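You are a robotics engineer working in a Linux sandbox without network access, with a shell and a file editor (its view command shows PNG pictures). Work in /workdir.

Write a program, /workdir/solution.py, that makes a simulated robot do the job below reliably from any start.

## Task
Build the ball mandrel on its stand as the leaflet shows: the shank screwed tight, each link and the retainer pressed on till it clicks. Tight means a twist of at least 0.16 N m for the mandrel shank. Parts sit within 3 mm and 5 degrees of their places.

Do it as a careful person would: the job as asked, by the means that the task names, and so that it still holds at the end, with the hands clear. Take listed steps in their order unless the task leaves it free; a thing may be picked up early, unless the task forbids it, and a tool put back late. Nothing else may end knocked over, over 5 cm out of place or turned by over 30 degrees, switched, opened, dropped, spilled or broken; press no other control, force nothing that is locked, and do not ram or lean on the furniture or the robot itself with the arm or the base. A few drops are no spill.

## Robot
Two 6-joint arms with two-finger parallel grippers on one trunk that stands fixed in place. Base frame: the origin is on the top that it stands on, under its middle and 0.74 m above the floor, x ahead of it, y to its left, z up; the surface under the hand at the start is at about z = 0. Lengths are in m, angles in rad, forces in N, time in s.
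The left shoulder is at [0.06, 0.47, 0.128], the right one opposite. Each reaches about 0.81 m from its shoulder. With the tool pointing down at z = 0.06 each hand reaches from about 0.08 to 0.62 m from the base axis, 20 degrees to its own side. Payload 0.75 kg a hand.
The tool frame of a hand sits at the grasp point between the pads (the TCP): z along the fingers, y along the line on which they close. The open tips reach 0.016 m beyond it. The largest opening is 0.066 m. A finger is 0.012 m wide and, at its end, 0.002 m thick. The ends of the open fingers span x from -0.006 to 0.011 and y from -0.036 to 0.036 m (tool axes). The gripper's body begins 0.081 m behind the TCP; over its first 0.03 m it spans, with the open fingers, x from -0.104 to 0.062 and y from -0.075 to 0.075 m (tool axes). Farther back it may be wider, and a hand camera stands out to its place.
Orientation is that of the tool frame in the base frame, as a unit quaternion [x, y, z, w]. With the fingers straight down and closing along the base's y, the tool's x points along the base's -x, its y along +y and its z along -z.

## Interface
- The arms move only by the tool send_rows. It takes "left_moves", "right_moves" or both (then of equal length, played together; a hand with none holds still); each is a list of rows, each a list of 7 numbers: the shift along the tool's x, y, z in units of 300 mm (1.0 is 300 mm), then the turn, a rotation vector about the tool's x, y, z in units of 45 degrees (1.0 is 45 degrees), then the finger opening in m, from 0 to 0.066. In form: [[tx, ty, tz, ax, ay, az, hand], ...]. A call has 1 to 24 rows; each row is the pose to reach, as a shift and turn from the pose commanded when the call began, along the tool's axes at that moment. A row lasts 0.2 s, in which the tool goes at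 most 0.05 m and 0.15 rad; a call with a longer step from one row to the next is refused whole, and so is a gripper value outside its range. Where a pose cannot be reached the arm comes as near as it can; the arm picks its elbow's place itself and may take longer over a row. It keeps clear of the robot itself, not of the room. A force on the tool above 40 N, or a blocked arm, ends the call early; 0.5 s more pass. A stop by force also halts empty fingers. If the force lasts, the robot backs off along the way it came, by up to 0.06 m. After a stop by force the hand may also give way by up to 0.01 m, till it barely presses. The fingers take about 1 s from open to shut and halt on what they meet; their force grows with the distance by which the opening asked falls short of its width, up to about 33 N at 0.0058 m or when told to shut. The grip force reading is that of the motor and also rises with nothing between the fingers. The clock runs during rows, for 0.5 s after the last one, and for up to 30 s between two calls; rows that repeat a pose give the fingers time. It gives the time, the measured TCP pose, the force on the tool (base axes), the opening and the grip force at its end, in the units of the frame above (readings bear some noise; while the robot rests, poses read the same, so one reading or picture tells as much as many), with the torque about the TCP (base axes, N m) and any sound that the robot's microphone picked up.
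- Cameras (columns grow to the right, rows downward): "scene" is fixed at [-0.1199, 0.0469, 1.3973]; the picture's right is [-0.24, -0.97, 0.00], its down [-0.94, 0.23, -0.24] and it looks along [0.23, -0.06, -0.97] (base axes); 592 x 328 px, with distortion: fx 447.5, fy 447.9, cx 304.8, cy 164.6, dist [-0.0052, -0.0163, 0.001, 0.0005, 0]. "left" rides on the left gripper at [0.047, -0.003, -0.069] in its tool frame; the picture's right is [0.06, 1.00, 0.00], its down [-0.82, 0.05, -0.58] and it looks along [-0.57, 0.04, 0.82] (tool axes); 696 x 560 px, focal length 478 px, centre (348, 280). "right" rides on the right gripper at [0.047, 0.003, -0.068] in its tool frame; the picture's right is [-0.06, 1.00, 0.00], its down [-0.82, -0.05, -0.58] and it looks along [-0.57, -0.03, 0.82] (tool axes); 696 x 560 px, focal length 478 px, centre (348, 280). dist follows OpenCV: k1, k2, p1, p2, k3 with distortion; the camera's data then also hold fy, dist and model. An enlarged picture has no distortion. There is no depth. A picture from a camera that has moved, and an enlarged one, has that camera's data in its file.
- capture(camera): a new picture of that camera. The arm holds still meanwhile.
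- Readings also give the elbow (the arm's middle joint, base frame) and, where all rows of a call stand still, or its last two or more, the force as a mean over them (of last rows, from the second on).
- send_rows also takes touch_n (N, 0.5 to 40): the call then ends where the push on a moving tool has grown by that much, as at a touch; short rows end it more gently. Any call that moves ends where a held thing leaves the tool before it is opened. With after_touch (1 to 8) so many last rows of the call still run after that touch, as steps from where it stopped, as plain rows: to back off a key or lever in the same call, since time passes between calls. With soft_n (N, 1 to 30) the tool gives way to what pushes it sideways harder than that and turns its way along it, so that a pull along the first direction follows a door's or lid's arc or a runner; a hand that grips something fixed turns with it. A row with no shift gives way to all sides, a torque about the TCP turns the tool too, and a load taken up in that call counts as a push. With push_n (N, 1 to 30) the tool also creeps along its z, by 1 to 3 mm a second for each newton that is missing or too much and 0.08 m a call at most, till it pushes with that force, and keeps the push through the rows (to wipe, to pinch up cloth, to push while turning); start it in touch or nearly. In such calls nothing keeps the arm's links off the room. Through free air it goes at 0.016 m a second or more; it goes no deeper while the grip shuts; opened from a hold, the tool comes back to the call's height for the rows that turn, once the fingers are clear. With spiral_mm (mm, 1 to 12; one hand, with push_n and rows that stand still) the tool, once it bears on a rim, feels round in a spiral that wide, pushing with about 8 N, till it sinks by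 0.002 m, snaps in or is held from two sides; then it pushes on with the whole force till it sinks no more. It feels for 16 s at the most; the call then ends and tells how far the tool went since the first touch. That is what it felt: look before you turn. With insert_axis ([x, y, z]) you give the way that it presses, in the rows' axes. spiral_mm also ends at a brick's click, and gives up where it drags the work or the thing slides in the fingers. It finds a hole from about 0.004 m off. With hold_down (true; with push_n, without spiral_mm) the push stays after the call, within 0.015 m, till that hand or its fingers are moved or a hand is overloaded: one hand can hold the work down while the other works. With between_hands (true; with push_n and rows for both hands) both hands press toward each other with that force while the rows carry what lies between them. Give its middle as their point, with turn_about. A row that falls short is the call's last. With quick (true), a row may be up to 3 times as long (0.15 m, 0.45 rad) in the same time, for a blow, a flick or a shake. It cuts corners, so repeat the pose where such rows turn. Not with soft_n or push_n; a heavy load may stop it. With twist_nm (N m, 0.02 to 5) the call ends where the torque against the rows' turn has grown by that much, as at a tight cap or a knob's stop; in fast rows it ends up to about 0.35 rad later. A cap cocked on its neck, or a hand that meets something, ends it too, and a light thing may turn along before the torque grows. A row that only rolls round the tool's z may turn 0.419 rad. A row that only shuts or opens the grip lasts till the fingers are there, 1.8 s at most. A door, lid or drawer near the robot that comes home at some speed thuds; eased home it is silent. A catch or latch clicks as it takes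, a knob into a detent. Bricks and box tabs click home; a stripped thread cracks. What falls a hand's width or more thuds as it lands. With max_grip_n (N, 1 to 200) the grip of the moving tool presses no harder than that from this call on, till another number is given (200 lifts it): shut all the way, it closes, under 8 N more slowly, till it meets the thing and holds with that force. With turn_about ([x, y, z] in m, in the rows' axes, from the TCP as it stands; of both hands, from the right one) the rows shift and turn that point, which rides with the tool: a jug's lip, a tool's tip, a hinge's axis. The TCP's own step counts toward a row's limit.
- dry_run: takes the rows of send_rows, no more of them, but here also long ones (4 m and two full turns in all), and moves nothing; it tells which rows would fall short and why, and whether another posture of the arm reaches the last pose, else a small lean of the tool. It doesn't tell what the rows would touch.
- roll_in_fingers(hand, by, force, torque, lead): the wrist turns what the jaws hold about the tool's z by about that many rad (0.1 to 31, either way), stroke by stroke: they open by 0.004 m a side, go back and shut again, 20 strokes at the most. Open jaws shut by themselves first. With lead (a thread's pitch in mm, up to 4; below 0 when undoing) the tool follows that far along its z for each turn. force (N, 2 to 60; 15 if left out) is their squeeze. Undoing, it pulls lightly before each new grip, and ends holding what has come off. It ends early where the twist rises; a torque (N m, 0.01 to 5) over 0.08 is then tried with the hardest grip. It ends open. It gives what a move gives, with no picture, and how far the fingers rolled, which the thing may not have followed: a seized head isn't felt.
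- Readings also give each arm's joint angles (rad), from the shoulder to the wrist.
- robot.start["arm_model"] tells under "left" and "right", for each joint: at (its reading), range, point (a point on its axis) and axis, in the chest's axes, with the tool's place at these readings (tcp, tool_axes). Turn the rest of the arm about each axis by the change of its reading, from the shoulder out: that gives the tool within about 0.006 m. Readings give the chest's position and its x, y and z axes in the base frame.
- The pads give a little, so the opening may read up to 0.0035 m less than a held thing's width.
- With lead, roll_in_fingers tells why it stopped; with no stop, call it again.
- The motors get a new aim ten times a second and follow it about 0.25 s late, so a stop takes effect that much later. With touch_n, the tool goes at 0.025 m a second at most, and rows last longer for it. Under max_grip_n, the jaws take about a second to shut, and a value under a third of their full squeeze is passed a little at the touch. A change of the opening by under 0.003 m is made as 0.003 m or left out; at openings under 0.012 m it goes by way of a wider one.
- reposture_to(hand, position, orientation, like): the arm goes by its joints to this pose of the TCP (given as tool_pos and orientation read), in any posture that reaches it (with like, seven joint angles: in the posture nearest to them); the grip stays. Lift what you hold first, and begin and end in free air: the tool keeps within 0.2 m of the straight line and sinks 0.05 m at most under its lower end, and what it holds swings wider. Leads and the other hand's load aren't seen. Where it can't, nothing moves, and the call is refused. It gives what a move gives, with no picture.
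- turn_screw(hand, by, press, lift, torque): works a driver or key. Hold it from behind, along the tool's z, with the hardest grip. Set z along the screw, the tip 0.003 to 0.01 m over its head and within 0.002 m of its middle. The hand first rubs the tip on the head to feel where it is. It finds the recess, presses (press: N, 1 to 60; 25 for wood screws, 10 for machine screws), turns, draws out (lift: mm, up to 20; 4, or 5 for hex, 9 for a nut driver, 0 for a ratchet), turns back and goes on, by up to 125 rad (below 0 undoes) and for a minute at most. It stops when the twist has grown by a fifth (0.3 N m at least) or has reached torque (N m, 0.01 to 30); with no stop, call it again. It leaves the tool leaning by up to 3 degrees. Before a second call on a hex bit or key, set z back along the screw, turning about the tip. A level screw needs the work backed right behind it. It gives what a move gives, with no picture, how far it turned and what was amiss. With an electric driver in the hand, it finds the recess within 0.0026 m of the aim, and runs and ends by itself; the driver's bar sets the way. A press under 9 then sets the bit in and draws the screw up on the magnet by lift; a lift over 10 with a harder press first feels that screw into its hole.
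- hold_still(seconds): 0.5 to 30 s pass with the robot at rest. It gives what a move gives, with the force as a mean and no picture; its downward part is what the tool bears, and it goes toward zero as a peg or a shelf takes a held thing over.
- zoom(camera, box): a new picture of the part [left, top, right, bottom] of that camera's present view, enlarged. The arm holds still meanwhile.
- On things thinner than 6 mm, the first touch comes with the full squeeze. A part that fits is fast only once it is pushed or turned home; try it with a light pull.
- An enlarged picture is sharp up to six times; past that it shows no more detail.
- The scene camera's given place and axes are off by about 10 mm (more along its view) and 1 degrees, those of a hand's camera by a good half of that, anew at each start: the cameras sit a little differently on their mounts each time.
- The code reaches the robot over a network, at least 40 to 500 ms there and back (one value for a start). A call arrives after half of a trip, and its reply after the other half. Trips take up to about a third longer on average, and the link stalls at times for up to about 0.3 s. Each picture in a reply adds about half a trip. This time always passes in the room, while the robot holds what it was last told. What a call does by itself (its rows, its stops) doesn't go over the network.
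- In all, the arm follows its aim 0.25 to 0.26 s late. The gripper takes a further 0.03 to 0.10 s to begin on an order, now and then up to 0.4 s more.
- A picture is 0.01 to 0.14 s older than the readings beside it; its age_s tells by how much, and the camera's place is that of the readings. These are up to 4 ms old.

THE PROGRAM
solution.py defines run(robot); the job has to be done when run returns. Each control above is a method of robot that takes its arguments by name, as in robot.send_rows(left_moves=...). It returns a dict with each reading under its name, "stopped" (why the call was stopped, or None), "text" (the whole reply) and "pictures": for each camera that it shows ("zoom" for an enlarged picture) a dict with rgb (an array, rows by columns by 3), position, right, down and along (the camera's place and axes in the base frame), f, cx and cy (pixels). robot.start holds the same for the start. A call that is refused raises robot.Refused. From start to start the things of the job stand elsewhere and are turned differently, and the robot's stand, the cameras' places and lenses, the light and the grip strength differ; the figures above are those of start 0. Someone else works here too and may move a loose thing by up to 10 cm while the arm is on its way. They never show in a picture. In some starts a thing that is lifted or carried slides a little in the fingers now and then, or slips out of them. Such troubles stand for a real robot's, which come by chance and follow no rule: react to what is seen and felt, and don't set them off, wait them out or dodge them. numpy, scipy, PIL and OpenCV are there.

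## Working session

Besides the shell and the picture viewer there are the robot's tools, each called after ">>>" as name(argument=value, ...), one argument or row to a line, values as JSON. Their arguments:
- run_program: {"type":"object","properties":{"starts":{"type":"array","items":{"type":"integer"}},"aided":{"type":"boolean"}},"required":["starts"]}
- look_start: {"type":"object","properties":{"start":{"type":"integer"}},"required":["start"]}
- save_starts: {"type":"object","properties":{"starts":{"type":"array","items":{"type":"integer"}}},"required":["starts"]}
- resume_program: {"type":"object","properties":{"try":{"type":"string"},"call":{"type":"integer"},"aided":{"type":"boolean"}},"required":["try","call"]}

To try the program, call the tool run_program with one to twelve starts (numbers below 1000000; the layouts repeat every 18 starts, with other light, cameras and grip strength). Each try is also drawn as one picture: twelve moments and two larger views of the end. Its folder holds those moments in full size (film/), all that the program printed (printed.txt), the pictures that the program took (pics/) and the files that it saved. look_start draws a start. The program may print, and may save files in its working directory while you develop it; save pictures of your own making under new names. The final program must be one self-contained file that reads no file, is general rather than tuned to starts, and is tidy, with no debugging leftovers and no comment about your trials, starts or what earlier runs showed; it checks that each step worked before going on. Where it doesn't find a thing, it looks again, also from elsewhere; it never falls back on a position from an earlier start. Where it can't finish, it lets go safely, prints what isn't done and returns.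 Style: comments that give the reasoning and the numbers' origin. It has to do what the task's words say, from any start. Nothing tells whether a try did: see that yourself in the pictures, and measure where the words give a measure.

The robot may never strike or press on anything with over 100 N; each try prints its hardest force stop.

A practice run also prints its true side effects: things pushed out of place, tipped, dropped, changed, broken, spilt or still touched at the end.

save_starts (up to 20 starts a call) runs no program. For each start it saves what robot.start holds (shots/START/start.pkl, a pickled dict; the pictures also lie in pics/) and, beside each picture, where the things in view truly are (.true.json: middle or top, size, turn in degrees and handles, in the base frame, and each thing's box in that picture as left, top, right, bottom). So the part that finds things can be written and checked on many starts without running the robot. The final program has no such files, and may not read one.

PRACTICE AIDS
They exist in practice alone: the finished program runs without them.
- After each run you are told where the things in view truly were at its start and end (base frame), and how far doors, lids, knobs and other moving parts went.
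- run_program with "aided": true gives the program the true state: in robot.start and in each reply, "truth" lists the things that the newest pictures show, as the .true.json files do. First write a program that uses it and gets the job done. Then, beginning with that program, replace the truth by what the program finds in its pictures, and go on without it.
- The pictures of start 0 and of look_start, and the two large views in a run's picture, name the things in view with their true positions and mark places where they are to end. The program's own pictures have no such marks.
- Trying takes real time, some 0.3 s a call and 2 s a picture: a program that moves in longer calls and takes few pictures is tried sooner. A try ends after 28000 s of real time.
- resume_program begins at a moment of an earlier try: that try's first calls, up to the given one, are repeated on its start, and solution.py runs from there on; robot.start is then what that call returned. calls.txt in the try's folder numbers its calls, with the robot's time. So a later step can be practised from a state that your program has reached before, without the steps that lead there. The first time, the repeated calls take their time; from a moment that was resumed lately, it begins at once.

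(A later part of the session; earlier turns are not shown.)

```bash
cd /workdir && ls -la . src dev runs && cat src/a_geom.py src/b_shapes.py
```

```text
.:
total 64
drwxr-xr-x  9 agent agent  4096 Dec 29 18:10 .
drwxr-xr-x 22 root  root   4096 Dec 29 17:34 ..
drwxr-xr-x  2 agent agent  4096 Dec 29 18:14 dev
drwxr-xr-x  2 agent agent  4096 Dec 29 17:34 pics
drwxr-xr-x 10 agent agent  4096 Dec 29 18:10 runs
drwxr-xr-x 20 agent agent  4096 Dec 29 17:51 shots
-rw-r--r--  1 agent agent 26435 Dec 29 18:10 solution.py
drwxr-xr-x  2 agent agent  4096 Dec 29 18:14 src
drwxr-xr-x  3 agent agent  4096 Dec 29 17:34 start0
drwxr-xr-x  2 agent agent  4096 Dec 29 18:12 tmp

dev:
total 72
drwxr-xr-x 2 agent agent 4096 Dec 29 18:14 .
drwxr-xr-x 9 agent agent 4096 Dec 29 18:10 ..
-rw-r--r-- 1 agent agent 1729 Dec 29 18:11 an1.py
-rw-r--r-- 1 agent agent 1586 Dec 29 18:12 an2.py
-rw-r--r-- 1 agent agent  928 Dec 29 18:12 an3.py
-rw-r--r-- 1 agent agent 1073 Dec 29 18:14 an4.py
-rw-r--r-- 1 agent agent 2239 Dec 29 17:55 base0.py
-rw-r--r-- 1 agent agent 2271 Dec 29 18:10 exp1.py
-rw-r--r-- 1 agent agent 1527 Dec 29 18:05 fit2.py
-rw-r--r-- 1 agent agent 3445 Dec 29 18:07 fitfing.py
-rw-r--r-- 1 agent agent 2983 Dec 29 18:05 fitlink.py
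-rw-r--r-- 1 agent agent 3006 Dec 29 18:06 fitstand.py
-rw-r--r-- 1 agent agent 1198 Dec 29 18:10 harness.py
-rw-r--r-- 1 agent agent 1022 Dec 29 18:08 kin0.py
-rw-r--r-- 1 agent agent 1501 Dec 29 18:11 lib.py
-rw-r--r-- 1 agent agent  866 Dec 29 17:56 mont.py
-rw-r--r-- 1 agent agent 4249 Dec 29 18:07 vis0.py

runs:
total 40
drwxr-xr-x 10 agent agent 4096 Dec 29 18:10 .
drwxr-xr-x  9 agent agent 4096 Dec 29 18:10 ..
drwxr-xr-x  3 agent agent 4096 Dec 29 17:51 002_start1
drwxr-xr-x  4 agent agent 4096 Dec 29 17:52 003_start16
drwxr-xr-x  4 agent agent 4096 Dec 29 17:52 003_start2
drwxr-xr-x  4 agent agent 4096 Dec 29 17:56 004_start0
drwxr-xr-x  4 agent agent 4096 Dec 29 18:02 005_start0
drwxr-xr-x  4 agent agent 4096 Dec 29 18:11 006_start0
drwxr-xr-x  4 agent agent 4096 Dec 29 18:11 006_start12
drwxr-xr-x  4 agent agent 4096 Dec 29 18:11 006_start9

src:
total 52
drwxr-xr-x 2 agent agent 4096 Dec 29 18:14 .
drwxr-xr-x 9 agent agent 4096 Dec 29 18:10 ..
-rw-r--r-- 1 agent agent 2103 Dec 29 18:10 a_geom.py
-rw-r--r-- 1 agent agent 8557 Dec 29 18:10 b_shapes.py
-rw-r--r-- 1 agent agent 9031 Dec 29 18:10 c_vision.py
-rw-r--r-- 1 agent agent 3275 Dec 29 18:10 d_chain.py
-rw-r--r-- 1 agent agent 8563 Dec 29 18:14 e_arm.py
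import cv2
import numpy as np
from scipy.optimize import least_squares
from scipy.spatial import ConvexHull
from scipy.spatial.transform import Rotation

MM = 1e-3
DEG = np.pi / 180
X, Y, UP = np.eye(3)


class Trouble(Exception):
    """A step did not work out; the message says what was seen or felt."""


# ---------------------------------------------------------------- poses (4 x 4 matrices)

def unit(v):
    v = np.asarray(v, float)
    return v / np.maximum(np.linalg.norm(v, axis=-1, keepdims=True), 1e-12)


def norm(v):
    return float(np.linalg.norm(v))


def rot(vector):
    return Rotation.from_rotvec(vector).as_matrix()


def rotvec(matrix):
    return Rotation.from_matrix(matrix[:3, :3]).as_rotvec()


def frame(place=(0, 0, 0), axes=np.eye(3)):
    pose = np.eye(4)
    pose[:3, :3], pose[:3, 3] = axes, place
    return pose


def inv(pose):
    return frame(-pose[:3, :3].T @ pose[:3, 3], pose[:3, :3].T)


def put(pose, points):
    return np.asarray(points, float) @ pose[:3, :3].T + pose[:3, 3]


def shifted(pose, by):
    return frame(by) @ pose


def turned(pose, by, about):
    return frame(about - rot(by) @ about, rot(by)) @ pose


def swing(a, b):
    """The shortest turn that takes direction a to direction b."""
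    axis = np.cross(a, b)
    if norm(axis) < 1e-9 and np.dot(a, b) < 0:
        return np.pi * unit(np.cross(a, [0.3, 0.9, 0.1]))
    return unit(axis) * np.arctan2(norm(axis), np.dot(a, b))


def gap(goal, pose):
    """Shift and turn (base axes) that lead from pose to goal."""
    return np.r_[goal[:3, 3] - pose[:3, 3], rotvec(goal @ inv(pose))]


def moved(pose, step):
    return frame(pose[:3, 3] + step[:3], rot(step[3:]) @ pose[:3, :3])


def heading(angle):
    return np.array([np.cos(angle), np.sin(angle), 0.0])


def bearing(v):
    return float(np.arctan2(v[1], v[0]))


def wrap(angle):
    return (angle + np.pi) % (2 * np.pi) - np.pi


def tool_axes(yaw, pitch):
    """Fingers down, then pitched toward the heading yaw; the hand camera trails behind them."""
    return rot(yaw * UP) @ rot(-pitch * Y) @ np.diag([-1.0, 1.0, -1.0])


# ---------------------------------------------------------------- shapes
# A shape gives the edges that an eye sees of it, and tells which points it hides.

class Lathe:
    """A turned body. Its profile lists (radius, height) in mm, from the bottom round the
    outside to the top; a third entry marks a corner that shows no line (smooth shading)."""

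    CELL = 0.1 * MM

    def __init__(self, profile):
        self.r, self.z = np.array([p[:2] for p in profile], float).T * MM
        self.sharp = np.array([len(p) == 2 for p in profile])
        self.radius, self.height = self.r.max(), self.z.max()
        corners = np.round(np.c_[self.r, self.z - self.z.min()] / self.CELL).astype(np.int32) + [0, 2]
        corners[corners[:, 0] == 0, 0] = -3
        solid = np.zeros(corners.max(0)[::-1] + 3, np.uint8)
        # Shrunk by a cell, so that a point on the surface does not hide itself.
        self.solid = cv2.erode(cv2.fillPoly(solid, [corners], 1), np.ones((3, 3), np.uint8)) > 0

    def edges(self, eye, spacing):
        r, z = self.r, self.z
        dr, dz = np.diff(r), np.diff(z)
        away, height = np.hypot(eye[0], eye[1]), eye[2]
        points, tangents = [], []
        for k in np.flatnonzero(r > 0):
            count = max(8, int(2 * np.pi * r[k] / spacing))
            phi = (np.arange(count) + 0.5) * 2 * np.pi / count
            before, after = (dz[j] * (away * np.cos(phi) - r[j]) > dr[j] * (height - z[j])
                             for j in (max(k - 1, 0), min(k, len(dr) - 1)))
            phi = phi[(before | after) if self.sharp[k] else (before ^ after)]
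            points.append(np.c_[r[k] * np.cos(phi), r[k] * np.sin(phi), z[k] + 0 * phi])
            tangents.append(np.c_[-np.sin(phi), np.cos(phi), 0 * phi])
        for k in np.flatnonzero(dz > 0):
            # Outline of a cone: where its surface turns away from the eye.
            cos = (r[k] - dr[k] * (z[k] - height) / dz[k]) / max(away, 1e-9)
            count = int(np.hypot(dr[k], dz[k]) / spacing + 0.5)
            if abs(cos) < 1 and count:
                t = (np.arange(count)[:, None] + 0.5) / count
                for side in (-1, 1):
                    out = np.array([cos, side * np.sqrt(1 - cos * cos), 0])
                    points.append((r[k] + t * dr[k]) * out + (z[k] + t * dz[k]) * UP)
                    tangents.append(np.tile(unit(dr[k] * out + dz[k] * UP), (count, 1)))
        spin = rot(bearing(eye) * UP).T
        points, tangents = np.vstack(points) @ spin, np.vstack(tangents) @ spin
        seen = ~self.hides(eye, points)
        return points[seen], tangents[seen]

    def hides(self, eye, points):
        way = unit(eye - points)
        # Fine steps off the point itself, even ones through the body's bounding ball.
        middle = np.array([0, 0, (self.z.min() + self.height) / 2])
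        reach = np.hypot(self.radius, self.height - middle[2])
        through = ((middle - points) * way).sum(1)[:, None] + np.linspace(-reach, reach, 30)
        steps = np.c_[np.tile(np.geomspace(0.4, 6, 8) * MM, (len(points), 1)), through]
        steps = np.clip(steps, 0.4 * MM, np.linalg.norm(eye - points, axis=1)[:, None])
        on_ray = points[:, None] + steps[..., None] * way[:, None]
        rows = np.round((on_ray[..., 2] - self.z.min()) / self.CELL).astype(int) + 2
        cols = np.round(np.hypot(on_ray[..., 0], on_ray[..., 1]) / self.CELL).astype(int)
        last_row, last_col = np.array(self.solid.shape) - 1
        return self.solid[np.clip(rows, 0, last_row), np.minimum(cols, last_col)].any(1)


def along_lines(corners, spacing):
    """Points and tangents along an open line through the corners."""
    points, tangents = [], []
    for a, b in zip(corners[:-1], corners[1:]):
        count = max(1, int(norm(b - a) / spacing + 0.5))
        points.append(a + (np.arange(count)[:, None] + 0.5) / count * (b - a))
        tangents.append(np.tile(unit(b - a), (count, 1)))
    return np.vstack(points), np.vstack(tangents)


class Lines:
    """Edges that are seen from every side."""

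    def __init__(self, *lines):
        self.lines = lines

    def edges(self, eye, spacing):
        return tuple(map(np.vstack, zip(*(along_lines(line, spacing) for line in self.lines))))

    def hides(self, eye, points):
        return np.zeros(len(points), bool)


class Block:
    """A convex body that only hides."""

    def __init__(self, corners):
        self.planes = ConvexHull(corners).equations

    def edges(self, eye, spacing):
        return np.zeros((0, 3)), np.zeros((0, 3))

    def hides(self, eye, points):
        start = points @ self.planes[:, :3].T + self.planes[:, 3]
        rate = (eye - points) @ self.planes[:, :3].T
        cross = -start / np.where(abs(rate) < 1e-12, 1e-12, rate)
        enter = np.where(rate < 0, cross, 0).max(1)
        leave = np.where(rate >= 0, cross, 1).min(1)
        return np.maximum(enter, 0) < np.minimum(leave, 1)


class Plate(Lines):
    """The stand's plate, 80 x 120 x 10 mm. Its rounded rim shows no crisp line, so only the
    outline counts: the foot of the sides that face the eye and the top of the others."""

    def __init__(self):
        super().__init__(np.array([[-40, -60, 0], [40, -60, 0], [40, 60, 0], [-40, 60, 0], [-40, -60, 0]]) * MM)

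    def edges(self, eye, spacing):
        points, tangents = super().edges(eye, 2 * spacing)
        faces_eye = ((eye - points) * np.cross(tangents, UP)).sum(1) > 0
        points[~faces_eye, 2] = 9.5 * MM
        return points, tangents


class Group:
    """Shapes at fixed poses in one frame, which hide each other."""

    def __init__(self, members):
        self.members = list(members)

    def edges(self, eye, spacing):
        found = []
        for shape, pose in self.members:
            points, tangents = shape.edges(put(inv(pose), eye), spacing)
            points, tangents = put(pose, points), tangents @ pose[:3, :3].T
            seen = ~Group(m for m in self.members if m[1] is not pose).hides(eye, points)
            found.append((points[seen], tangents[seen]))
        return tuple(map(np.vstack, zip(*found)))

    def hides(self, eye, points):
        hidden = np.zeros(len(points), bool)
        for shape, pose in self.members if len(points) else ():
            back = inv(pose)
            hidden |= shape.hides(put(back, eye), put(back, points))
        return hidden


# The parts' profiles, measured from close pictures of them.
SOFT = "smooth"


def pin(foot, ball):
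    """The 16 mm shaft that takes a ball, and the ball end (of that radius) on top of it."""
    return [(8, foot), (8, foot + 16.8), (6.8, foot + 18), (0.72 * ball, foot + 18),
            (0.72 * ball, foot + 20, SOFT), (ball, foot + 22.5, SOFT), (ball, foot + 25, SOFT),
            (0.6 * ball, foot + 28), (0, foot + 28)]


def link(socket, ball):
    return Lathe([(0, 11), (socket, 11, SOFT), (socket, 1.2), (socket + 1.1, 0), (11.1, 0), (12, 0.9),
                  (12, 13.1), (11.1, 14)] + pin(14, ball))


SHAPES = {
    "shank": Lathe([(0, 18), (6.3, 18, SOFT), (6.3, 1.1), (7.4, 0), (18, 0), (19, 1), (19, 59), (18, 60)]
                   + pin(60, 5.5)),
    "steel link": link(6.0, 5.0),
    "black link": link(5.3, 4.0),
    "ball": Lathe([(8.2, 16, SOFT), (8.2, 1), (9.2, 0), (16.7, 0), (18.1, 4.1, SOFT), (18.65, 8.5, SOFT),
                   (18.1, 12.9, SOFT), (16.7, 17), (9.2, 17), (8.2, 16)]),
    "retainer": Lathe([(0, 11), (4.3, 11, SOFT), (4.3, 1), (5.3, 0), (12, 0), (12, 12.5, SOFT), (10.5, 16),
                       (6, 17.5, SOFT), (0, 18)]),
}
POST_TOP, STUD_TOP = 38 * MM, 54 * MM
POST = Lathe([(0, 10), (20, 10), (20, 18), (13, 20), (13, 38), (5.6, 38, SOFT), (5.6, 52.5, SOFT),
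              (4.9, 54), (0, 54)])
HEXAGON = np.array([heading(k * np.pi / 3) for k in range(7)]) * 7.1 * MM
BOLTS = Lines(*(HEXAGON + np.array([x, y, 14]) * MM for x in (-27, 27) for y in (-47, 47)))
STAND = Group([(Plate(), frame()), (BOLTS, frame()), (POST, frame())])

# One finger in tool axes (mm; y from half the opening): its outline as the hand camera sees
# it, and the corners of its bulk.
FINGER_OUTLINE = np.array([[13.5, 12.2, -8.8], [8.5, 1.5, 15.7], [8.7, -0.1, 15.4], [-1.2, -0.1, 15.4],
                           [-17.1, 4.9, -23.0]]) * MM
FINGER_BULK = np.array([[8.9, -0.2, 15.9], [8.9, 1.8, 15.9], [-1.5, -0.2, 15.9], [-1.5, 1.8, 15.9],
                        [24, 5, -55], [23, 32, -55], [-31, 8, -55], [-28, 32, -55]]) * MM


def both_fingers(corners, opening):
    return [(corners + opening / 2 * Y) * [1, side, 1] for side in (-1, 1)]
```

```bash
cd /workdir && cat src/c_vision.py src/d_chain.py
```

```text
# ---------------------------------------------------------------- fitting shapes to pictures

class View:
    """A picture with its camera's pose (columns: right, down, along) and what blocks its sight."""

    def __init__(self, picture, pose=None):
        self.rgb, self.f = picture["rgb"], picture["f"]
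        self.centre = np.array([picture["cx"], picture["cy"]]) - 0.5
        if "dist" in picture:
            plain = np.array([[self.f, 0, self.centre[0]], [0, self.f, self.centre[1]], [0, 0, 1]])
            lens = plain.copy()
            lens[1, 1] = picture.get("fy", self.f)
            self.rgb = cv2.undistort(self.rgb, lens, np.array(picture["dist"], float), None, plain)
        self.pose = camera_pose(picture) if pose is None else pose
        self.size = np.array(self.rgb.shape[1::-1])
        self.smooth = cv2.GaussianBlur(self.rgb.astype(np.float32), (0, 0), 0.8)
        self.blockers = []
        self.maps = {}

    @property
    def eye(self):
        return self.pose[:3, 3]

    def depth(self, points):
        return (points - self.eye) @ self.pose[:3, 2]

    def project(self, points):
        local = (points - self.eye) @ self.pose[:3, :3]
        return self.centre + self.f * local[..., :2] / np.maximum(local[..., 2:], 1e-3)

    def ray(self, pixels):
        flat = (np.asarray(pixels, float) - self.centre) / self.f
        return np.concatenate([flat, np.ones_like(flat[..., :1])], -1) @ self.pose[:3, :3].T

    def on_level(self, pixels, height):
        ray = self.ray(pixels)
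        return self.eye + ray * (height - self.eye[2]) / np.minimum(ray[..., 2:], -1e-3)

    def inside(self, pixels, margin=3):
        return ((pixels > margin) & (pixels < self.size - 1 - margin)).all(-1)

    def clear(self, points):
        return ~Group(self.blockers).hides(self.eye, points)

    def colours(self, pixels):
        pixels = np.asarray(pixels, np.float32)
        flat = pixels.reshape(-1, 1, 2) if pixels.ndim < 3 else pixels
        found = cv2.remap(self.smooth, flat, None, cv2.INTER_LINEAR, borderMode=cv2.BORDER_REPLICATE)
        return found.reshape(pixels.shape[:-1] + (3,))

    def edge_maps(self, shrink):
        """For eight directions, how clearly an edge faces that way (0 to 1), at 1 / shrink size."""
        if shrink not in self.maps:
            small = cv2.resize(self.smooth, None, fx=1 / shrink, fy=1 / shrink, interpolation=cv2.INTER_AREA)
            dx, dy = (cv2.Sobel(small, cv2.CV_32F, k, 1 - k) / 8 for k in (1, 0))
            xx, yy, xy = (dx * dx).sum(2), (dy * dy).sum(2), (dx * dy).sum(2)
            power = (xx + yy) / (cv2.blur(small.mean(2), (7, 7)) + 25) ** 2
            strength, double = power / (power + 0.07 ** 2), np.arctan2(2 * xy, xx - yy)
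            maps = np.array([strength * np.maximum(np.cos(double - k * np.pi / 4), 0) ** 2 for k in range(8)])
            # Less the mean over all directions, so that mere clutter scores nothing.
            self.maps[shrink] = np.array([cv2.GaussianBlur(m, (0, 0), 0.8) for m in maps - maps.mean(0)],
                                         np.float32)
        return self.maps[shrink]


def camera_pose(picture):
    axes = np.array([picture[k] for k in ("right", "down", "along")], float).T
    return frame(picture["position"], Rotation.from_matrix(axes).as_matrix())


def outline(view, shape, pose, spacing, everything=False):
    """A shape's edge points in sight: places, pixels and the edges' normals in the picture."""
    points, tangents = shape.edges(put(inv(pose), view.eye), spacing)
    points, tangents = put(pose, points), tangents @ pose[:3, :3].T
    pixels = view.project(points)
    along = unit(view.project(points + 0.1 * MM * tangents) - pixels)
    keep = view.depth(points) > 0.02
    if not everything:
        keep &= view.inside(pixels) & view.clear(points)
    return points[keep], pixels[keep], along[keep, ::-1] * [1, -1]


def search(view, shape, poses, pivot, reach, grain):
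    """Slides each of the poses across the picture by up to reach (m), in steps of about grain (m).
    Gives (score, pose) for each, best first; the pivot (shape axes) keeps its depth."""
    found = []
    shrink = max(1, int(round(grain * view.f / view.depth(put(poses[0], pivot)))))
    maps = view.edge_maps(shrink)
    for pose in poses:
        middle = put(pose, pivot)
        depth = view.depth(middle)
        _, pixels, normals = outline(view, shape, pose, 1.5 * grain, everything=reach > 15 * MM)
        span = int(reach * view.f / max(depth, 0.02) / shrink) + 1
        total = np.zeros((2 * span + 1, 2 * span + 1), np.float32)
        faces = np.round(np.arctan2(normals[:, 1], normals[:, 0]) / (np.pi / 8)).astype(int) % 8
        for (u, v), k in zip(np.round((pixels + 0.5) / shrink - 0.5).astype(int) - span, faces):
            top, left = max(-v, 0), max(-u, 0)
            patch = maps[k, v + top:max(v + 2 * span + 1, 0), u + left:max(u + 2 * span + 1, 0)]
            total[top:top + patch.shape[0], left:left + patch.shape[1]] += patch
        v, u = np.unravel_index(total.argmax(), total.shape)
        by = view.pose[:3, :2] @ np.array([u - span, v - span]) * shrink * depth / view.f
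        # The part is turned with the ray that leads to it, so that it looks the same there.
        new = turned(shifted(pose, by), swing(middle - view.eye, middle + by - view.eye), middle + by)
        found.append((total[v, u] / max(len(pixels), 10), new))
    return sorted(found, key=lambda item: -item[0])


def nearest_edges(view, pixels, normals, width):
    """How far along each normal (px) the picture's nearest clear edge lies, and how clear it is."""
    steps = np.arange(-2.5 * width - 1.5, 2.5 * width + 1.6, 0.5)
    line = pixels[:, None] + steps[:, None] * normals[:, None]
    side = (normals[:, ::-1] * [1, -1])[:, None]
    strips = np.array([view.colours(line + k * side) for k in (-3, -1.5, 0, 1.5, 3)])
    colours = strips.mean(0)
    # Contrast relative to the brightness there, less what runs across the edge's direction.
    level = colours.mean((1, 2))[:, None] + 25
    slope = np.linalg.norm(np.gradient(colours, 0.5, axis=1), axis=2) / level
    aslant = np.linalg.norm(strips[3] - strips[1], axis=2) / 3 / level
    clarity = np.clip((slope - aslant - 0.015) / 0.05, 0, 1)
    peak = (slope[:, 1:-1] >= slope[:, :-2]) & (slope[:, 1:-1] > slope[:, 2:])
    merit = peak * (clarity * np.minimum(slope, 0.2) ** 0.5)[:, 1:-1] * np.exp(-0.5 * (steps[1:-1] / width) ** 2)
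    rows, best = np.arange(len(pixels)), merit.argmax(1) + 1
    before, at, after = (slope[rows, best + k] for k in (-1, 0, 1))
    fine = np.clip(0.5 * (before - after) / np.minimum(before - 2 * at + after, -1e-9), -0.5, 0.5)
    return steps[best] + 0.5 * fine, clarity[rows, best] * (merit.max(1) > 0)


class Fit:
    """A fitted pose. score is the share of edges found; weight is the inverse covariance, from the
    picture alone, of a shift and a turn about the point pivot (base frame)."""

    def __init__(self, pose, score, pivot, weight):
        self.pose, self.score, self.pivot, self.weight = pose, score, pivot, weight


def refine(view, shape, pose, pivot, prior, spread, spacing, widths=(5, 4, 3, 2, 1.5, 1.2, 1, 1)):
    """Pulls a pose onto the picture's edges. spread is the doubt about the prior pose: six
    deviations (base axes) of the pivot's place and of the turn."""
    belief = np.diag(1 / np.asarray(spread, float) ** 2)
    score, weight = 0.0, np.zeros((6, 6))
    for width in widths:
        points, pixels, normals = outline(view, shape, pose, spacing)
        if len(points) < 12:
            return Fit(pose, 0.0, put(pose, pivot), np.zeros((6, 6)))
        offsets, clarity = nearest_edges(view, pixels, normals, width)
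        middle = put(pose, pivot)
        plane = np.c_[normals * view.f, -((pixels - view.centre) * normals).sum(1)]
        pull = plane @ view.pose[:3, :3].T / view.depth(points)[:, None]
        slopes = np.c_[pull, np.cross(points - middle, pull)]
        back = np.r_[put(prior, pivot) - middle, rotvec(prior @ inv(pose))]
        step = np.zeros(6)
        for _ in range(4):
            # Neighbouring points share their errors: together they count as 60 of half a pixel.
            trust = clarity / (1 + ((offsets - slopes @ step) / (0.7 * width)) ** 2)
            trust *= min(1, 60 / len(points)) / (0.5 * width) ** 2
            weight = slopes.T @ (slopes * trust[:, None])
            step = np.linalg.solve(weight + belief, slopes.T @ (trust * offsets) + belief @ back)
        pose = shifted(turned(pose, step[3:], middle), step[:3])
        score = float(np.mean(clarity * (abs(offsets - slopes @ step) < 1.2)))
    return Fit(pose, score, put(pose, pivot), weight)


def doubt(place, turn):
    return np.r_[np.broadcast_to(place, 3) * MM, np.broadcast_to(turn, 3) * DEG]


def at_depths(view, pose, pivot, steps):
    """The pose moved along its line of sight by each of the steps (mm)."""
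    return [shifted(pose, unit(put(pose, pivot) - view.eye) * step * MM) for step in steps]


# ---------------------------------------------------------------- an arm's kinematics

class Chain:
    """The six joints that move, from robot.start["arm_model"], as they lie at zero readings:
    waist, shoulder and elbow place the wrist, where the axes of the last three meet."""

    MOVING = [0, 1, 3, 4, 5, 6]

    def __init__(self, model, chest):
        self.range = np.array(model["range"])[self.MOVING]
        axes, points, back = [], [], chest
        for j in self.MOVING:
            axes.append(np.round(back[:3, :3] @ model["axis"][j]))
            points.append(put(back, model["point"][j]))
            back = turned(back, -model["at"][j] * axes[-1], points[-1])
        self.axes, self.points = np.array(axes), np.array(points)
        self.tool = frame(put(back, model["tcp"]))
        self.shoulder, elbow, self.wrist = self.points[[1, 2, 4]]
        self.upper, self.lean = norm(elbow - self.shoulder), np.arctan2(*(elbow - self.shoulder)[[0, 2]])
        self.fore, self.hand = norm(self.wrist - elbow), norm(self.tool[:3, 3] - self.wrist)

    def links(self, joints):
        """For each joint, how all beyond it has moved from the zero posture."""
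        poses, pose = [], np.eye(4)
        for angle, axis, point in zip(joints, self.axes, self.points):
            turn = cv2.Rodrigues(angle * axis)[0]
            pose = pose @ frame(point - turn @ point, turn)
            poses.append(pose)
        return poses

    def forward(self, joints):
        return self.links(joints)[-1] @ self.tool

    def jacobian(self, joints):
        links = self.links(joints)
        tcp = put(links[-1], self.tool[:3, 3])
        axes = np.array([link[:3, :3] @ axis for link, axis in zip(links, self.axes)])
        points = np.array([put(link, point) for link, point in zip(links, self.points)])
        return np.c_[np.cross(axes, tcp - points), axes].T

    def inverse(self, pose, near=None):
        """Joints for a tool pose, elbow up; of the wrist's two ways the one nearer to near.
        None where the arm is too short."""
        wrist = pose[:3, 3] - self.hand * pose[:3, 2] - self.shoulder
        span = norm(wrist)
        cos = (span ** 2 - self.upper ** 2 - self.fore ** 2) / (2 * self.upper * self.fore)
        if abs(cos) >= 1:
            return None
        bend = np.arccos(cos)
        waist = bearing(wrist)
        shoulder = (np.arctan2(np.hypot(*wrist[:2]), wrist[2]) - self.lean
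                    - np.arctan2(self.fore * np.sin(bend), self.upper + self.fore * cos))
        elbow = bend + self.lean
        rest = (cv2.Rodrigues(waist * UP)[0] @ cv2.Rodrigues((shoulder + elbow) * Y)[0]).T @ pose[:3, :3]
        roll, tilt = np.arctan2(rest[1, 2], rest[0, 2]), np.arccos(np.clip(rest[2, 2], -1, 1))
        spin = np.arctan2(rest[2, 1], -rest[2, 0])
        ways = np.array([[waist, shoulder, elbow, roll, tilt, spin],
                         [waist, shoulder, elbow, wrap(roll + np.pi), -tilt, wrap(spin + np.pi)]]) * self.axes.sum(1)
        return ways[0] if near is None else min(ways, key=lambda way: abs(way - near)[3:].sum())

    def room(self, joints):
        """How far (rad) the joints are from their limits."""
        return float(np.minimum(joints - self.range[:, 0], self.range[:, 1] - joints).min())
```

```bash
cd /workdir && cat src/e_arm.py dev/harness.py dev/lib.py dev/mont.py dev/exp1.py
```

```text
# ---------------------------------------------------------------- one arm with its camera

OPEN = 0.066
ROW_SHIFT, ROW_TURN, ROWS = 0.3, np.pi / 4, 24
# The hand's bulk as balls (x, y, z, radius in mm, tool axes): rail, camera, the housing
# opposite it, motor and wrist; and one finger (y from half the opening).
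HAND_BALLS = np.array([[0, y, -88, 24] for y in (-58, -29, 0, 29, 58)]
                      + [[53, 0, -79, 14], [-88, -13, -112, 22], [-88, 13, -112, 22], [-58, 0, -125, 22],
                         [-5, 0, -122, 35], [0, 0, -160, 35], [0, 0, -200, 42]]) * MM
FINGER_BALLS = np.array([[3.5, 0, 10, 5], [2.5, 3, -1, 8], [1, 7, -16, 13], [-1, 13, -35, 20],
                         [-3, 17, -56, 26]]) * MM


class Arm:
    """Poses are true ones: the readings corrected by the joints' zero errors. Only aim, the
    pose last commanded, is kept in the robot's own terms."""

    def __init__(self, robot, name):
        self.robot, self.name = robot, name
        self.side = 1 if name == "left" else -1
        start = robot.start
        self.chain = Chain(start["arm_model"][name], frame(start["chest position"]))
        self.errors = np.zeros(6)
        self.take_readings(start)
        self.aim = self.reading
        self.grip = min(self.opening, OPEN)
        self.stated_mount = inv(self.reading) @ camera_pose(start["pictures"][name])
        self.mount = self.stated_mount
        self.load = None

    def take_readings(self, reply):
        self.reading = frame(reply[self.name + "_tool_pos"],
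                             Rotation.from_quat(reply[self.name + "_orientation"]).as_matrix())
        self.read_joints = np.array(reply[self.name + "_joint angles"])[Chain.MOVING]
        self.opening = reply[self.name + "_gripper_width"]
        self.force = np.array(reply[self.name + "_ft_force"])

    def corrected(self, reading, read_joints, errors):
        return self.chain.forward(read_joints + errors) @ inv(self.chain.forward(read_joints)) @ reading

    @property
    def pose(self):
        return self.corrected(self.reading, self.read_joints, self.errors)

    @property
    def joints(self):
        return self.read_joints + self.errors

    def as_read(self, joints):
        return self.chain.forward(joints - self.errors)

    def solve(self, pose, margin=0.1):
        """Joints for a pose, if the arm works well there: off its limits, not quite stretched,
        and with the wrist bent, since a straight wrist has to whirl for small corrections."""
        joints = self.chain.inverse(pose)
        if joints is None or self.chain.room(joints - self.errors) < margin:
            return None
        return joints if joints[4] > 0.2 + margin and joints[2] > self.chain.lean + 0.2 + margin else None

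    def balls(self, joints, opening, load=None):
        """The arm's bulk as balls (x, y, z, radius); the ten of the fingers come first."""
        links = self.chain.links(joints)
        tool = links[-1] @ self.chain.tool
        local = np.vstack([(FINGER_BALLS + [0, opening / 2, 0, 0]) * [1, side, 1, 1] for side in (-1, 1)]
                          + [HAND_BALLS] + ([] if load is None else [load]))
        elbow, wrist = put(links[1], self.chain.points[2]), put(links[2], self.chain.wrist)
        limbs = np.vstack([np.linspace(elbow, wrist, 7)[:-1], np.linspace(elbow, self.chain.shoulder, 6)[1:-2]])
        return np.vstack([np.c_[put(tool, local[:, :3]), local[:, 3]], np.c_[limbs, np.full(len(limbs), 0.04)]])

    def rows(self, aims):
        steps = [inv(self.aim) @ aim for aim in aims]
        return {self.name + "_moves": [[*map(float, step[:3, 3] / ROW_SHIFT), *map(float, rotvec(step) / ROW_TURN),
                                        float(self.grip)] for step in steps]}

    def send(self, aims, **options):
        """Runs through the aims; gives the last reply. After a stop or a shortfall the robot's aim
        is about where the tool stands, and the rest is left out."""
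        for first in range(0, len(aims), ROWS):
            batch = aims[first:first + ROWS]
            reply = self.robot.send_rows(**self.rows(batch), **options)
            self.take_readings(reply)
            self.cut_short = bool(reply["stopped"]) or "out of reach" in reply["text"]
            if self.cut_short or {"push_n", "soft_n"} & set(options):
                self.aim = self.reading
                break
            self.aim = batch[-1]
        return reply

    def step(self, by, pace=0.03, rest=1, **options):
        """Moves the aim by a shift and turn (base axes), in a straight line."""
        count = int(max(norm(by[:3]) / pace, norm(by[3:]) / 0.12)) + 1
        aims = [moved(self.aim, by * (k + 1) / count) for k in range(count)]
        return self.send(aims + aims[-1:] * rest, **options)

    def miss(self, goal):
        """The step of the aim that would bring the tool from where it is to the goal."""
        joints = self.chain.inverse(goal, self.joints)
        if joints is None:
            raise Trouble("the %s arm is too short for a move" % self.name)
        return gap(self.as_read(joints), self.reading)

    def settle(self, goal, within=(1, 1, 1.5), tries=8, pace=0.02):
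        """Creeps up on a pose till it is within so many mm (x, y, z). Friction holds the joints
        some millimetres off their aim, so the aim has to be led on until they follow."""
        for attempt in range(tries + 1):
            miss = self.miss(goal)
            if np.all(abs(miss[:3]) < np.array(within) * MM) and norm(miss[3:]) < 1.2 * DEG:
                return True
            if attempt < tries:
                self.step(miss, pace)
                if self.cut_short:
                    break
        return False

    def travel(self, path):
        """Follows straight lines in the joints through the postures of a path."""
        aims, last = [], self.joints
        for joints in path:
            fine = [self.as_read(last + t * (joints - last)) for t in np.linspace(0, 1, 61)[1:]]
            for pose, following in zip(fine, fine[1:] + [None]):
                ahead = np.ones(6) if following is None else gap(following, aims[-1] if aims else self.aim)
                if norm(ahead[:3]) > 0.04 or norm(ahead[3:]) > 0.135:
                    aims.append(pose)
            last = joints
        self.send(aims + aims[-1:])
        return not self.cut_short

    def allows(self, path):
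        """Whether the robot would follow a path: it keeps its own distance from its body."""
        stops = [self.joints] + list(path)
        count = ROWS // len(path)
        aims = [self.as_read(a + (b - a) * (k + 1) / count) for a, b in zip(stops, stops[1:]) for k in range(count)]
        try:
            return "fall short" not in self.robot.dry_run(**self.rows(aims))["text"]
        except self.robot.Refused:
            return True

    def fingers(self, opening, **options):
        self.grip = min(opening, OPEN)
        return self.send([self.aim] * 2, **options)

    def look(self, at=None, zoom=1):
        """A picture from the hand's camera, enlarged round the point at if asked."""
        if zoom == 1:
            picture = self.robot.capture(camera=self.name)["pictures"][self.name]
        else:
            plain = self.robot.start["pictures"][self.name]
            size = np.array(plain["rgb"].shape[1::-1])
            local = put(inv(self.pose @ self.mount), at)
            middle = np.array([plain["cx"], plain["cy"]]) + plain["f"] * local[:2] / local[2]
            corner = np.clip(middle - size / zoom / 2, 0, size - size / zoom)
            box = [int(v) for v in (*corner, *(corner + size / zoom))]
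            picture = self.robot.zoom(camera=self.name, box=box)["pictures"]["zoom"]
        view = View(picture, self.pose @ self.mount)
        view.blockers = [(Block(corners), self.pose) for corners in both_fingers(FINGER_BULK, self.opening)]
        return view

    def find_mount(self, picture):
        """Where the camera sits on the hand, from the open fingers' outline in its picture."""
        view = View(picture, self.stated_mount)
        shape, tips = Lines(*both_fingers(FINGER_OUTLINE, self.opening)), np.array([4, 0, 15]) * MM
        found = search(view, shape, at_depths(view, frame(), tips, range(-24, 25, 2)), tips, 15 * MM, 0.6 * MM)
        fit = max((refine(view, shape, pose, tips, frame(), doubt(8, 0.4), MM) for _, pose in found[:3]),
                  key=lambda fit: fit.score)
        if fit.score > 0.8:
            self.mount = inv(fit.pose) @ self.stated_mount
        return fit.score > 0.8




# ======================= development harness (not part of the final program)
import pickle, sys, time
np.set_printoptions(precision=4, suppress=True, linewidth=200)
EVENTS=[]
def short(r): return ' | '.join(l for l in r['text'].split('\n') if not l.startswith(('left_','right_','chest','clock','left joints','right joints')))
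class Spy:
    def __init__(s,robot): s._r=robot; s.start=robot.start; s.Refused=robot.Refused; s.n=0; s.truth=robot.start.get('truth'); s.last=robot.start
    def __getattr__(s,name):
        def call(**kw):
            s.n+=1
            r=getattr(s._r,name)(**kw)
            if r.get('truth') is not None: s.truth=r['truth']
            if 'clock' in r: s.last=r
            EVENTS.append((s.n,name,kw,{k:v for k,v in r.items()}))
            return r
        return call
def dump(robot,**kw):
    for e in EVENTS:
        for p in e[3].get('pictures',{}).values():
            if isinstance(p['rgb'],np.ndarray): p['rgb']=None
    st=dict(robot.start); st['pictures']={k:{**p,'rgb':None} for k,p in st['pictures'].items()}
    pickle.dump(dict(start=st,events=EVENTS,**kw),open('log.pkl','wb'))
def thing(T,name,k=0): return [t for t in T if name in t['name']][k]
import glob, pickle, sys, os, time
for _f in sorted(glob.glob('/workdir/src/*.py')): exec(compile(open(_f).read(),_f,'exec'))
from mont import mont
np.set_printoptions(precision=4, suppress=True, linewidth=200)
def load(run):
    run=glob.glob(f'/workdir/runs/{run}*')[0] if not os.path.isdir(run) else run
    D=pickle.load(open(run+'/log.pkl','rb')); files=sorted(f for f in glob.glob(run+'/pics/*.png') if not os.path.basename(f).startswith('000'))
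    for k,p in D['start']['pictures'].items(): p['rgb']=Lazy(f'{run}/pics/000_{k}.png')
    i=0
    for e in D['events']:
        for p in e[3].get('pictures',{}).values(): p['rgb']=Lazy(files[i]); i+=1
    D['dir']=run
    return D
class Lazy:
    def __init__(s,f): s.f=f
def pic(e):
    p=dict(list(e[3]['pictures'].values())[0]) if isinstance(e,tuple) else dict(e)
    p['rgb']=np.ascontiguousarray(cv2.imread(p['rgb'].f)[...,::-1]); return p
def base(v,scale=1): return cv2.resize((255*(v.rgb[...,::-1]/255.)**0.7).astype('u1'),None,fx=scale,fy=scale,interpolation=cv2.INTER_CUBIC)
def draw(v,shape,pose,im=None,col=(0,255,0),scale=1,sp=None):
    if im is None: im=base(v,scale)
    sp=sp or max(0.5e-3,5*v.depth(pose[:3,3])/v.f/scale)
    for u in (outline(v,shape,pose,sp)[1]+.5)*scale-.5: cv2.circle(im,tuple(np.round(u*16).astype(int)),12,col,-1,cv2.LINE_AA,4)
    return im
def rpose(r,h): return frame(r[h+'_tool_pos'],Rotation.from_quat(r[h+'_orientation']).as_matrix())
def rq(r,h): return np.array(r[h+'_joint angles'])[Chain.MOVING]
import cv2,numpy as np,sys,pickle
def mont(ims,cols,out='tmp/a.png',w=None,labels=None):
    if w: ims=[cv2.resize(i,(w,int(round(w*ims[0].shape[0]/ims[0].shape[1]))),interpolation=cv2.INTER_AREA) for i in ims]
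    else: ims=[cv2.resize(i,ims[0].shape[1::-1]) for i in ims]
    if labels:
        for i,l in zip(ims,labels): cv2.putText(i,str(l),(4,16),0,0.5,(0,0,0),3); cv2.putText(i,str(l),(4,16),0,0.5,(0,255,255),1)
    while len(ims)%cols: ims.append(np.zeros_like(ims[0]))
    cv2.imwrite(out,np.vstack([np.hstack(ims[r:r+cols]) for r in range(0,len(ims),cols)]))
if __name__=='__main__':
    L=pickle.load(open(sys.argv[1]+'/log.pkl','rb'))
    idx=eval(sys.argv[2]); idx=[i for i in idx if i<len(L)]
    mont([np.ascontiguousarray(L[i]['pic']['rgb'][...,::-1]) for i in idx],int(sys.argv[3]),w=int(sys.argv[4]),labels=['%d %s'%(i,L[i]['tag']) for i in idx])
class A0:
    def __init__(s,robot,h):
        s.r=robot; s.h=h; st=robot.start
        s.ch=Chain(st['arm_model'][h],frame([0,0,0.128])); s.read(st); s.cmd=s.pose.copy(); s.g=0.066; s.log=[]
    def read(s,r):
        s.last=r; s.pose=frame(r[s.h+'_tool_pos'],Rotation.from_quat(r[s.h+'_orientation']).as_matrix()); s.q=np.array(r[s.h+'_joint angles'])[Chain.MOVING]
    def go(s,goal,hold=2):
        d=gap(goal,s.cmd); n=max(1,int(np.ceil(max(norm(d[:3])/0.035,norm(d[3:])/0.13))))
        P=[moved(s.cmd,d*i/n) for i in range(1,n+1)]+[goal]*hold
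        while P:
            rows=[[*map(float,(inv(s.cmd)@p)[:3,3]/0.3),*map(float,rotvec(inv(s.cmd)@p)/(np.pi/4)),s.g] for p in P[:24]]
            r=s.r.send_rows(**{s.h+'_moves':rows}); s.cmd=P[:24][-1]; P=P[24:]; s.read(r)
            if r['stopped'] or 'out of reach' in r['text']: print(short(r)); s.cmd=s.pose.copy(); break
        s.log.append((s.r.n,s.cmd.copy()))
    def repost(s,goal):
        r=s.r.reposture_to(hand=s.h,position=[float(x) for x in goal[:3,3]],orientation=[float(x) for x in Rotation.from_matrix(goal[:3,:3]).as_quat()]); s.read(r); s.cmd=goal.copy(); print(short(r),gap(goal,s.pose)); s.log.append((s.r.n,s.cmd.copy()))
def run(robot):
    robot=Spy(robot); rng=np.random.default_rng(1)
    p=robot.start['pictures']['scene']['position']
    S={0:(0.286,0.035),9:(0.237,0.066),12:(0.288,0.041)}[0 if abs(p[0]+.12)<.02 else 9 if p[1]>.1 else 12]
    arms={h:A0(robot,h) for h in ('left','right')}
    for h,a in arms.items():
        sg=1 if h=='left' else -1; a.repost(frame([0.28,0.33*sg,0.22],tool_axes(-sg*0.5,0)))
    for h,a in arms.items():
        sg=1 if h=='left' else -1; b=bearing(np.array([*S,0])-a.ch.shoulder)
        for dy,pitch,d in ((0,0,.2),(0,30,.17),(35,30,.17),(-35,30,.17),(-35,0,.17),(-70,0,.2),(0,0,.17),(50,0,.2),(90,0,.2),(0,-15,.17),(0,0,.3),(0,40,.28),(0,30,.17),(0,0,.2)):
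            R=tool_axes(b+dy*DEG,pitch*DEG); g=frame(np.array([*S,0.03])-R@(np.array([.047,0,-.068])+d*np.array([-.574,0,.818])),R)
            q=a.ch.inverse(g,a.q)
            if q is None or a.ch.room(q)<.1: continue
            a.go(g); robot.capture(camera=h)
        a.go(frame([0.28,0.33*sg,0.22],tool_axes(-sg*0.5,0)))
    dump(robot,cmds={h:a.log for h,a in arms.items()},S=S)
```

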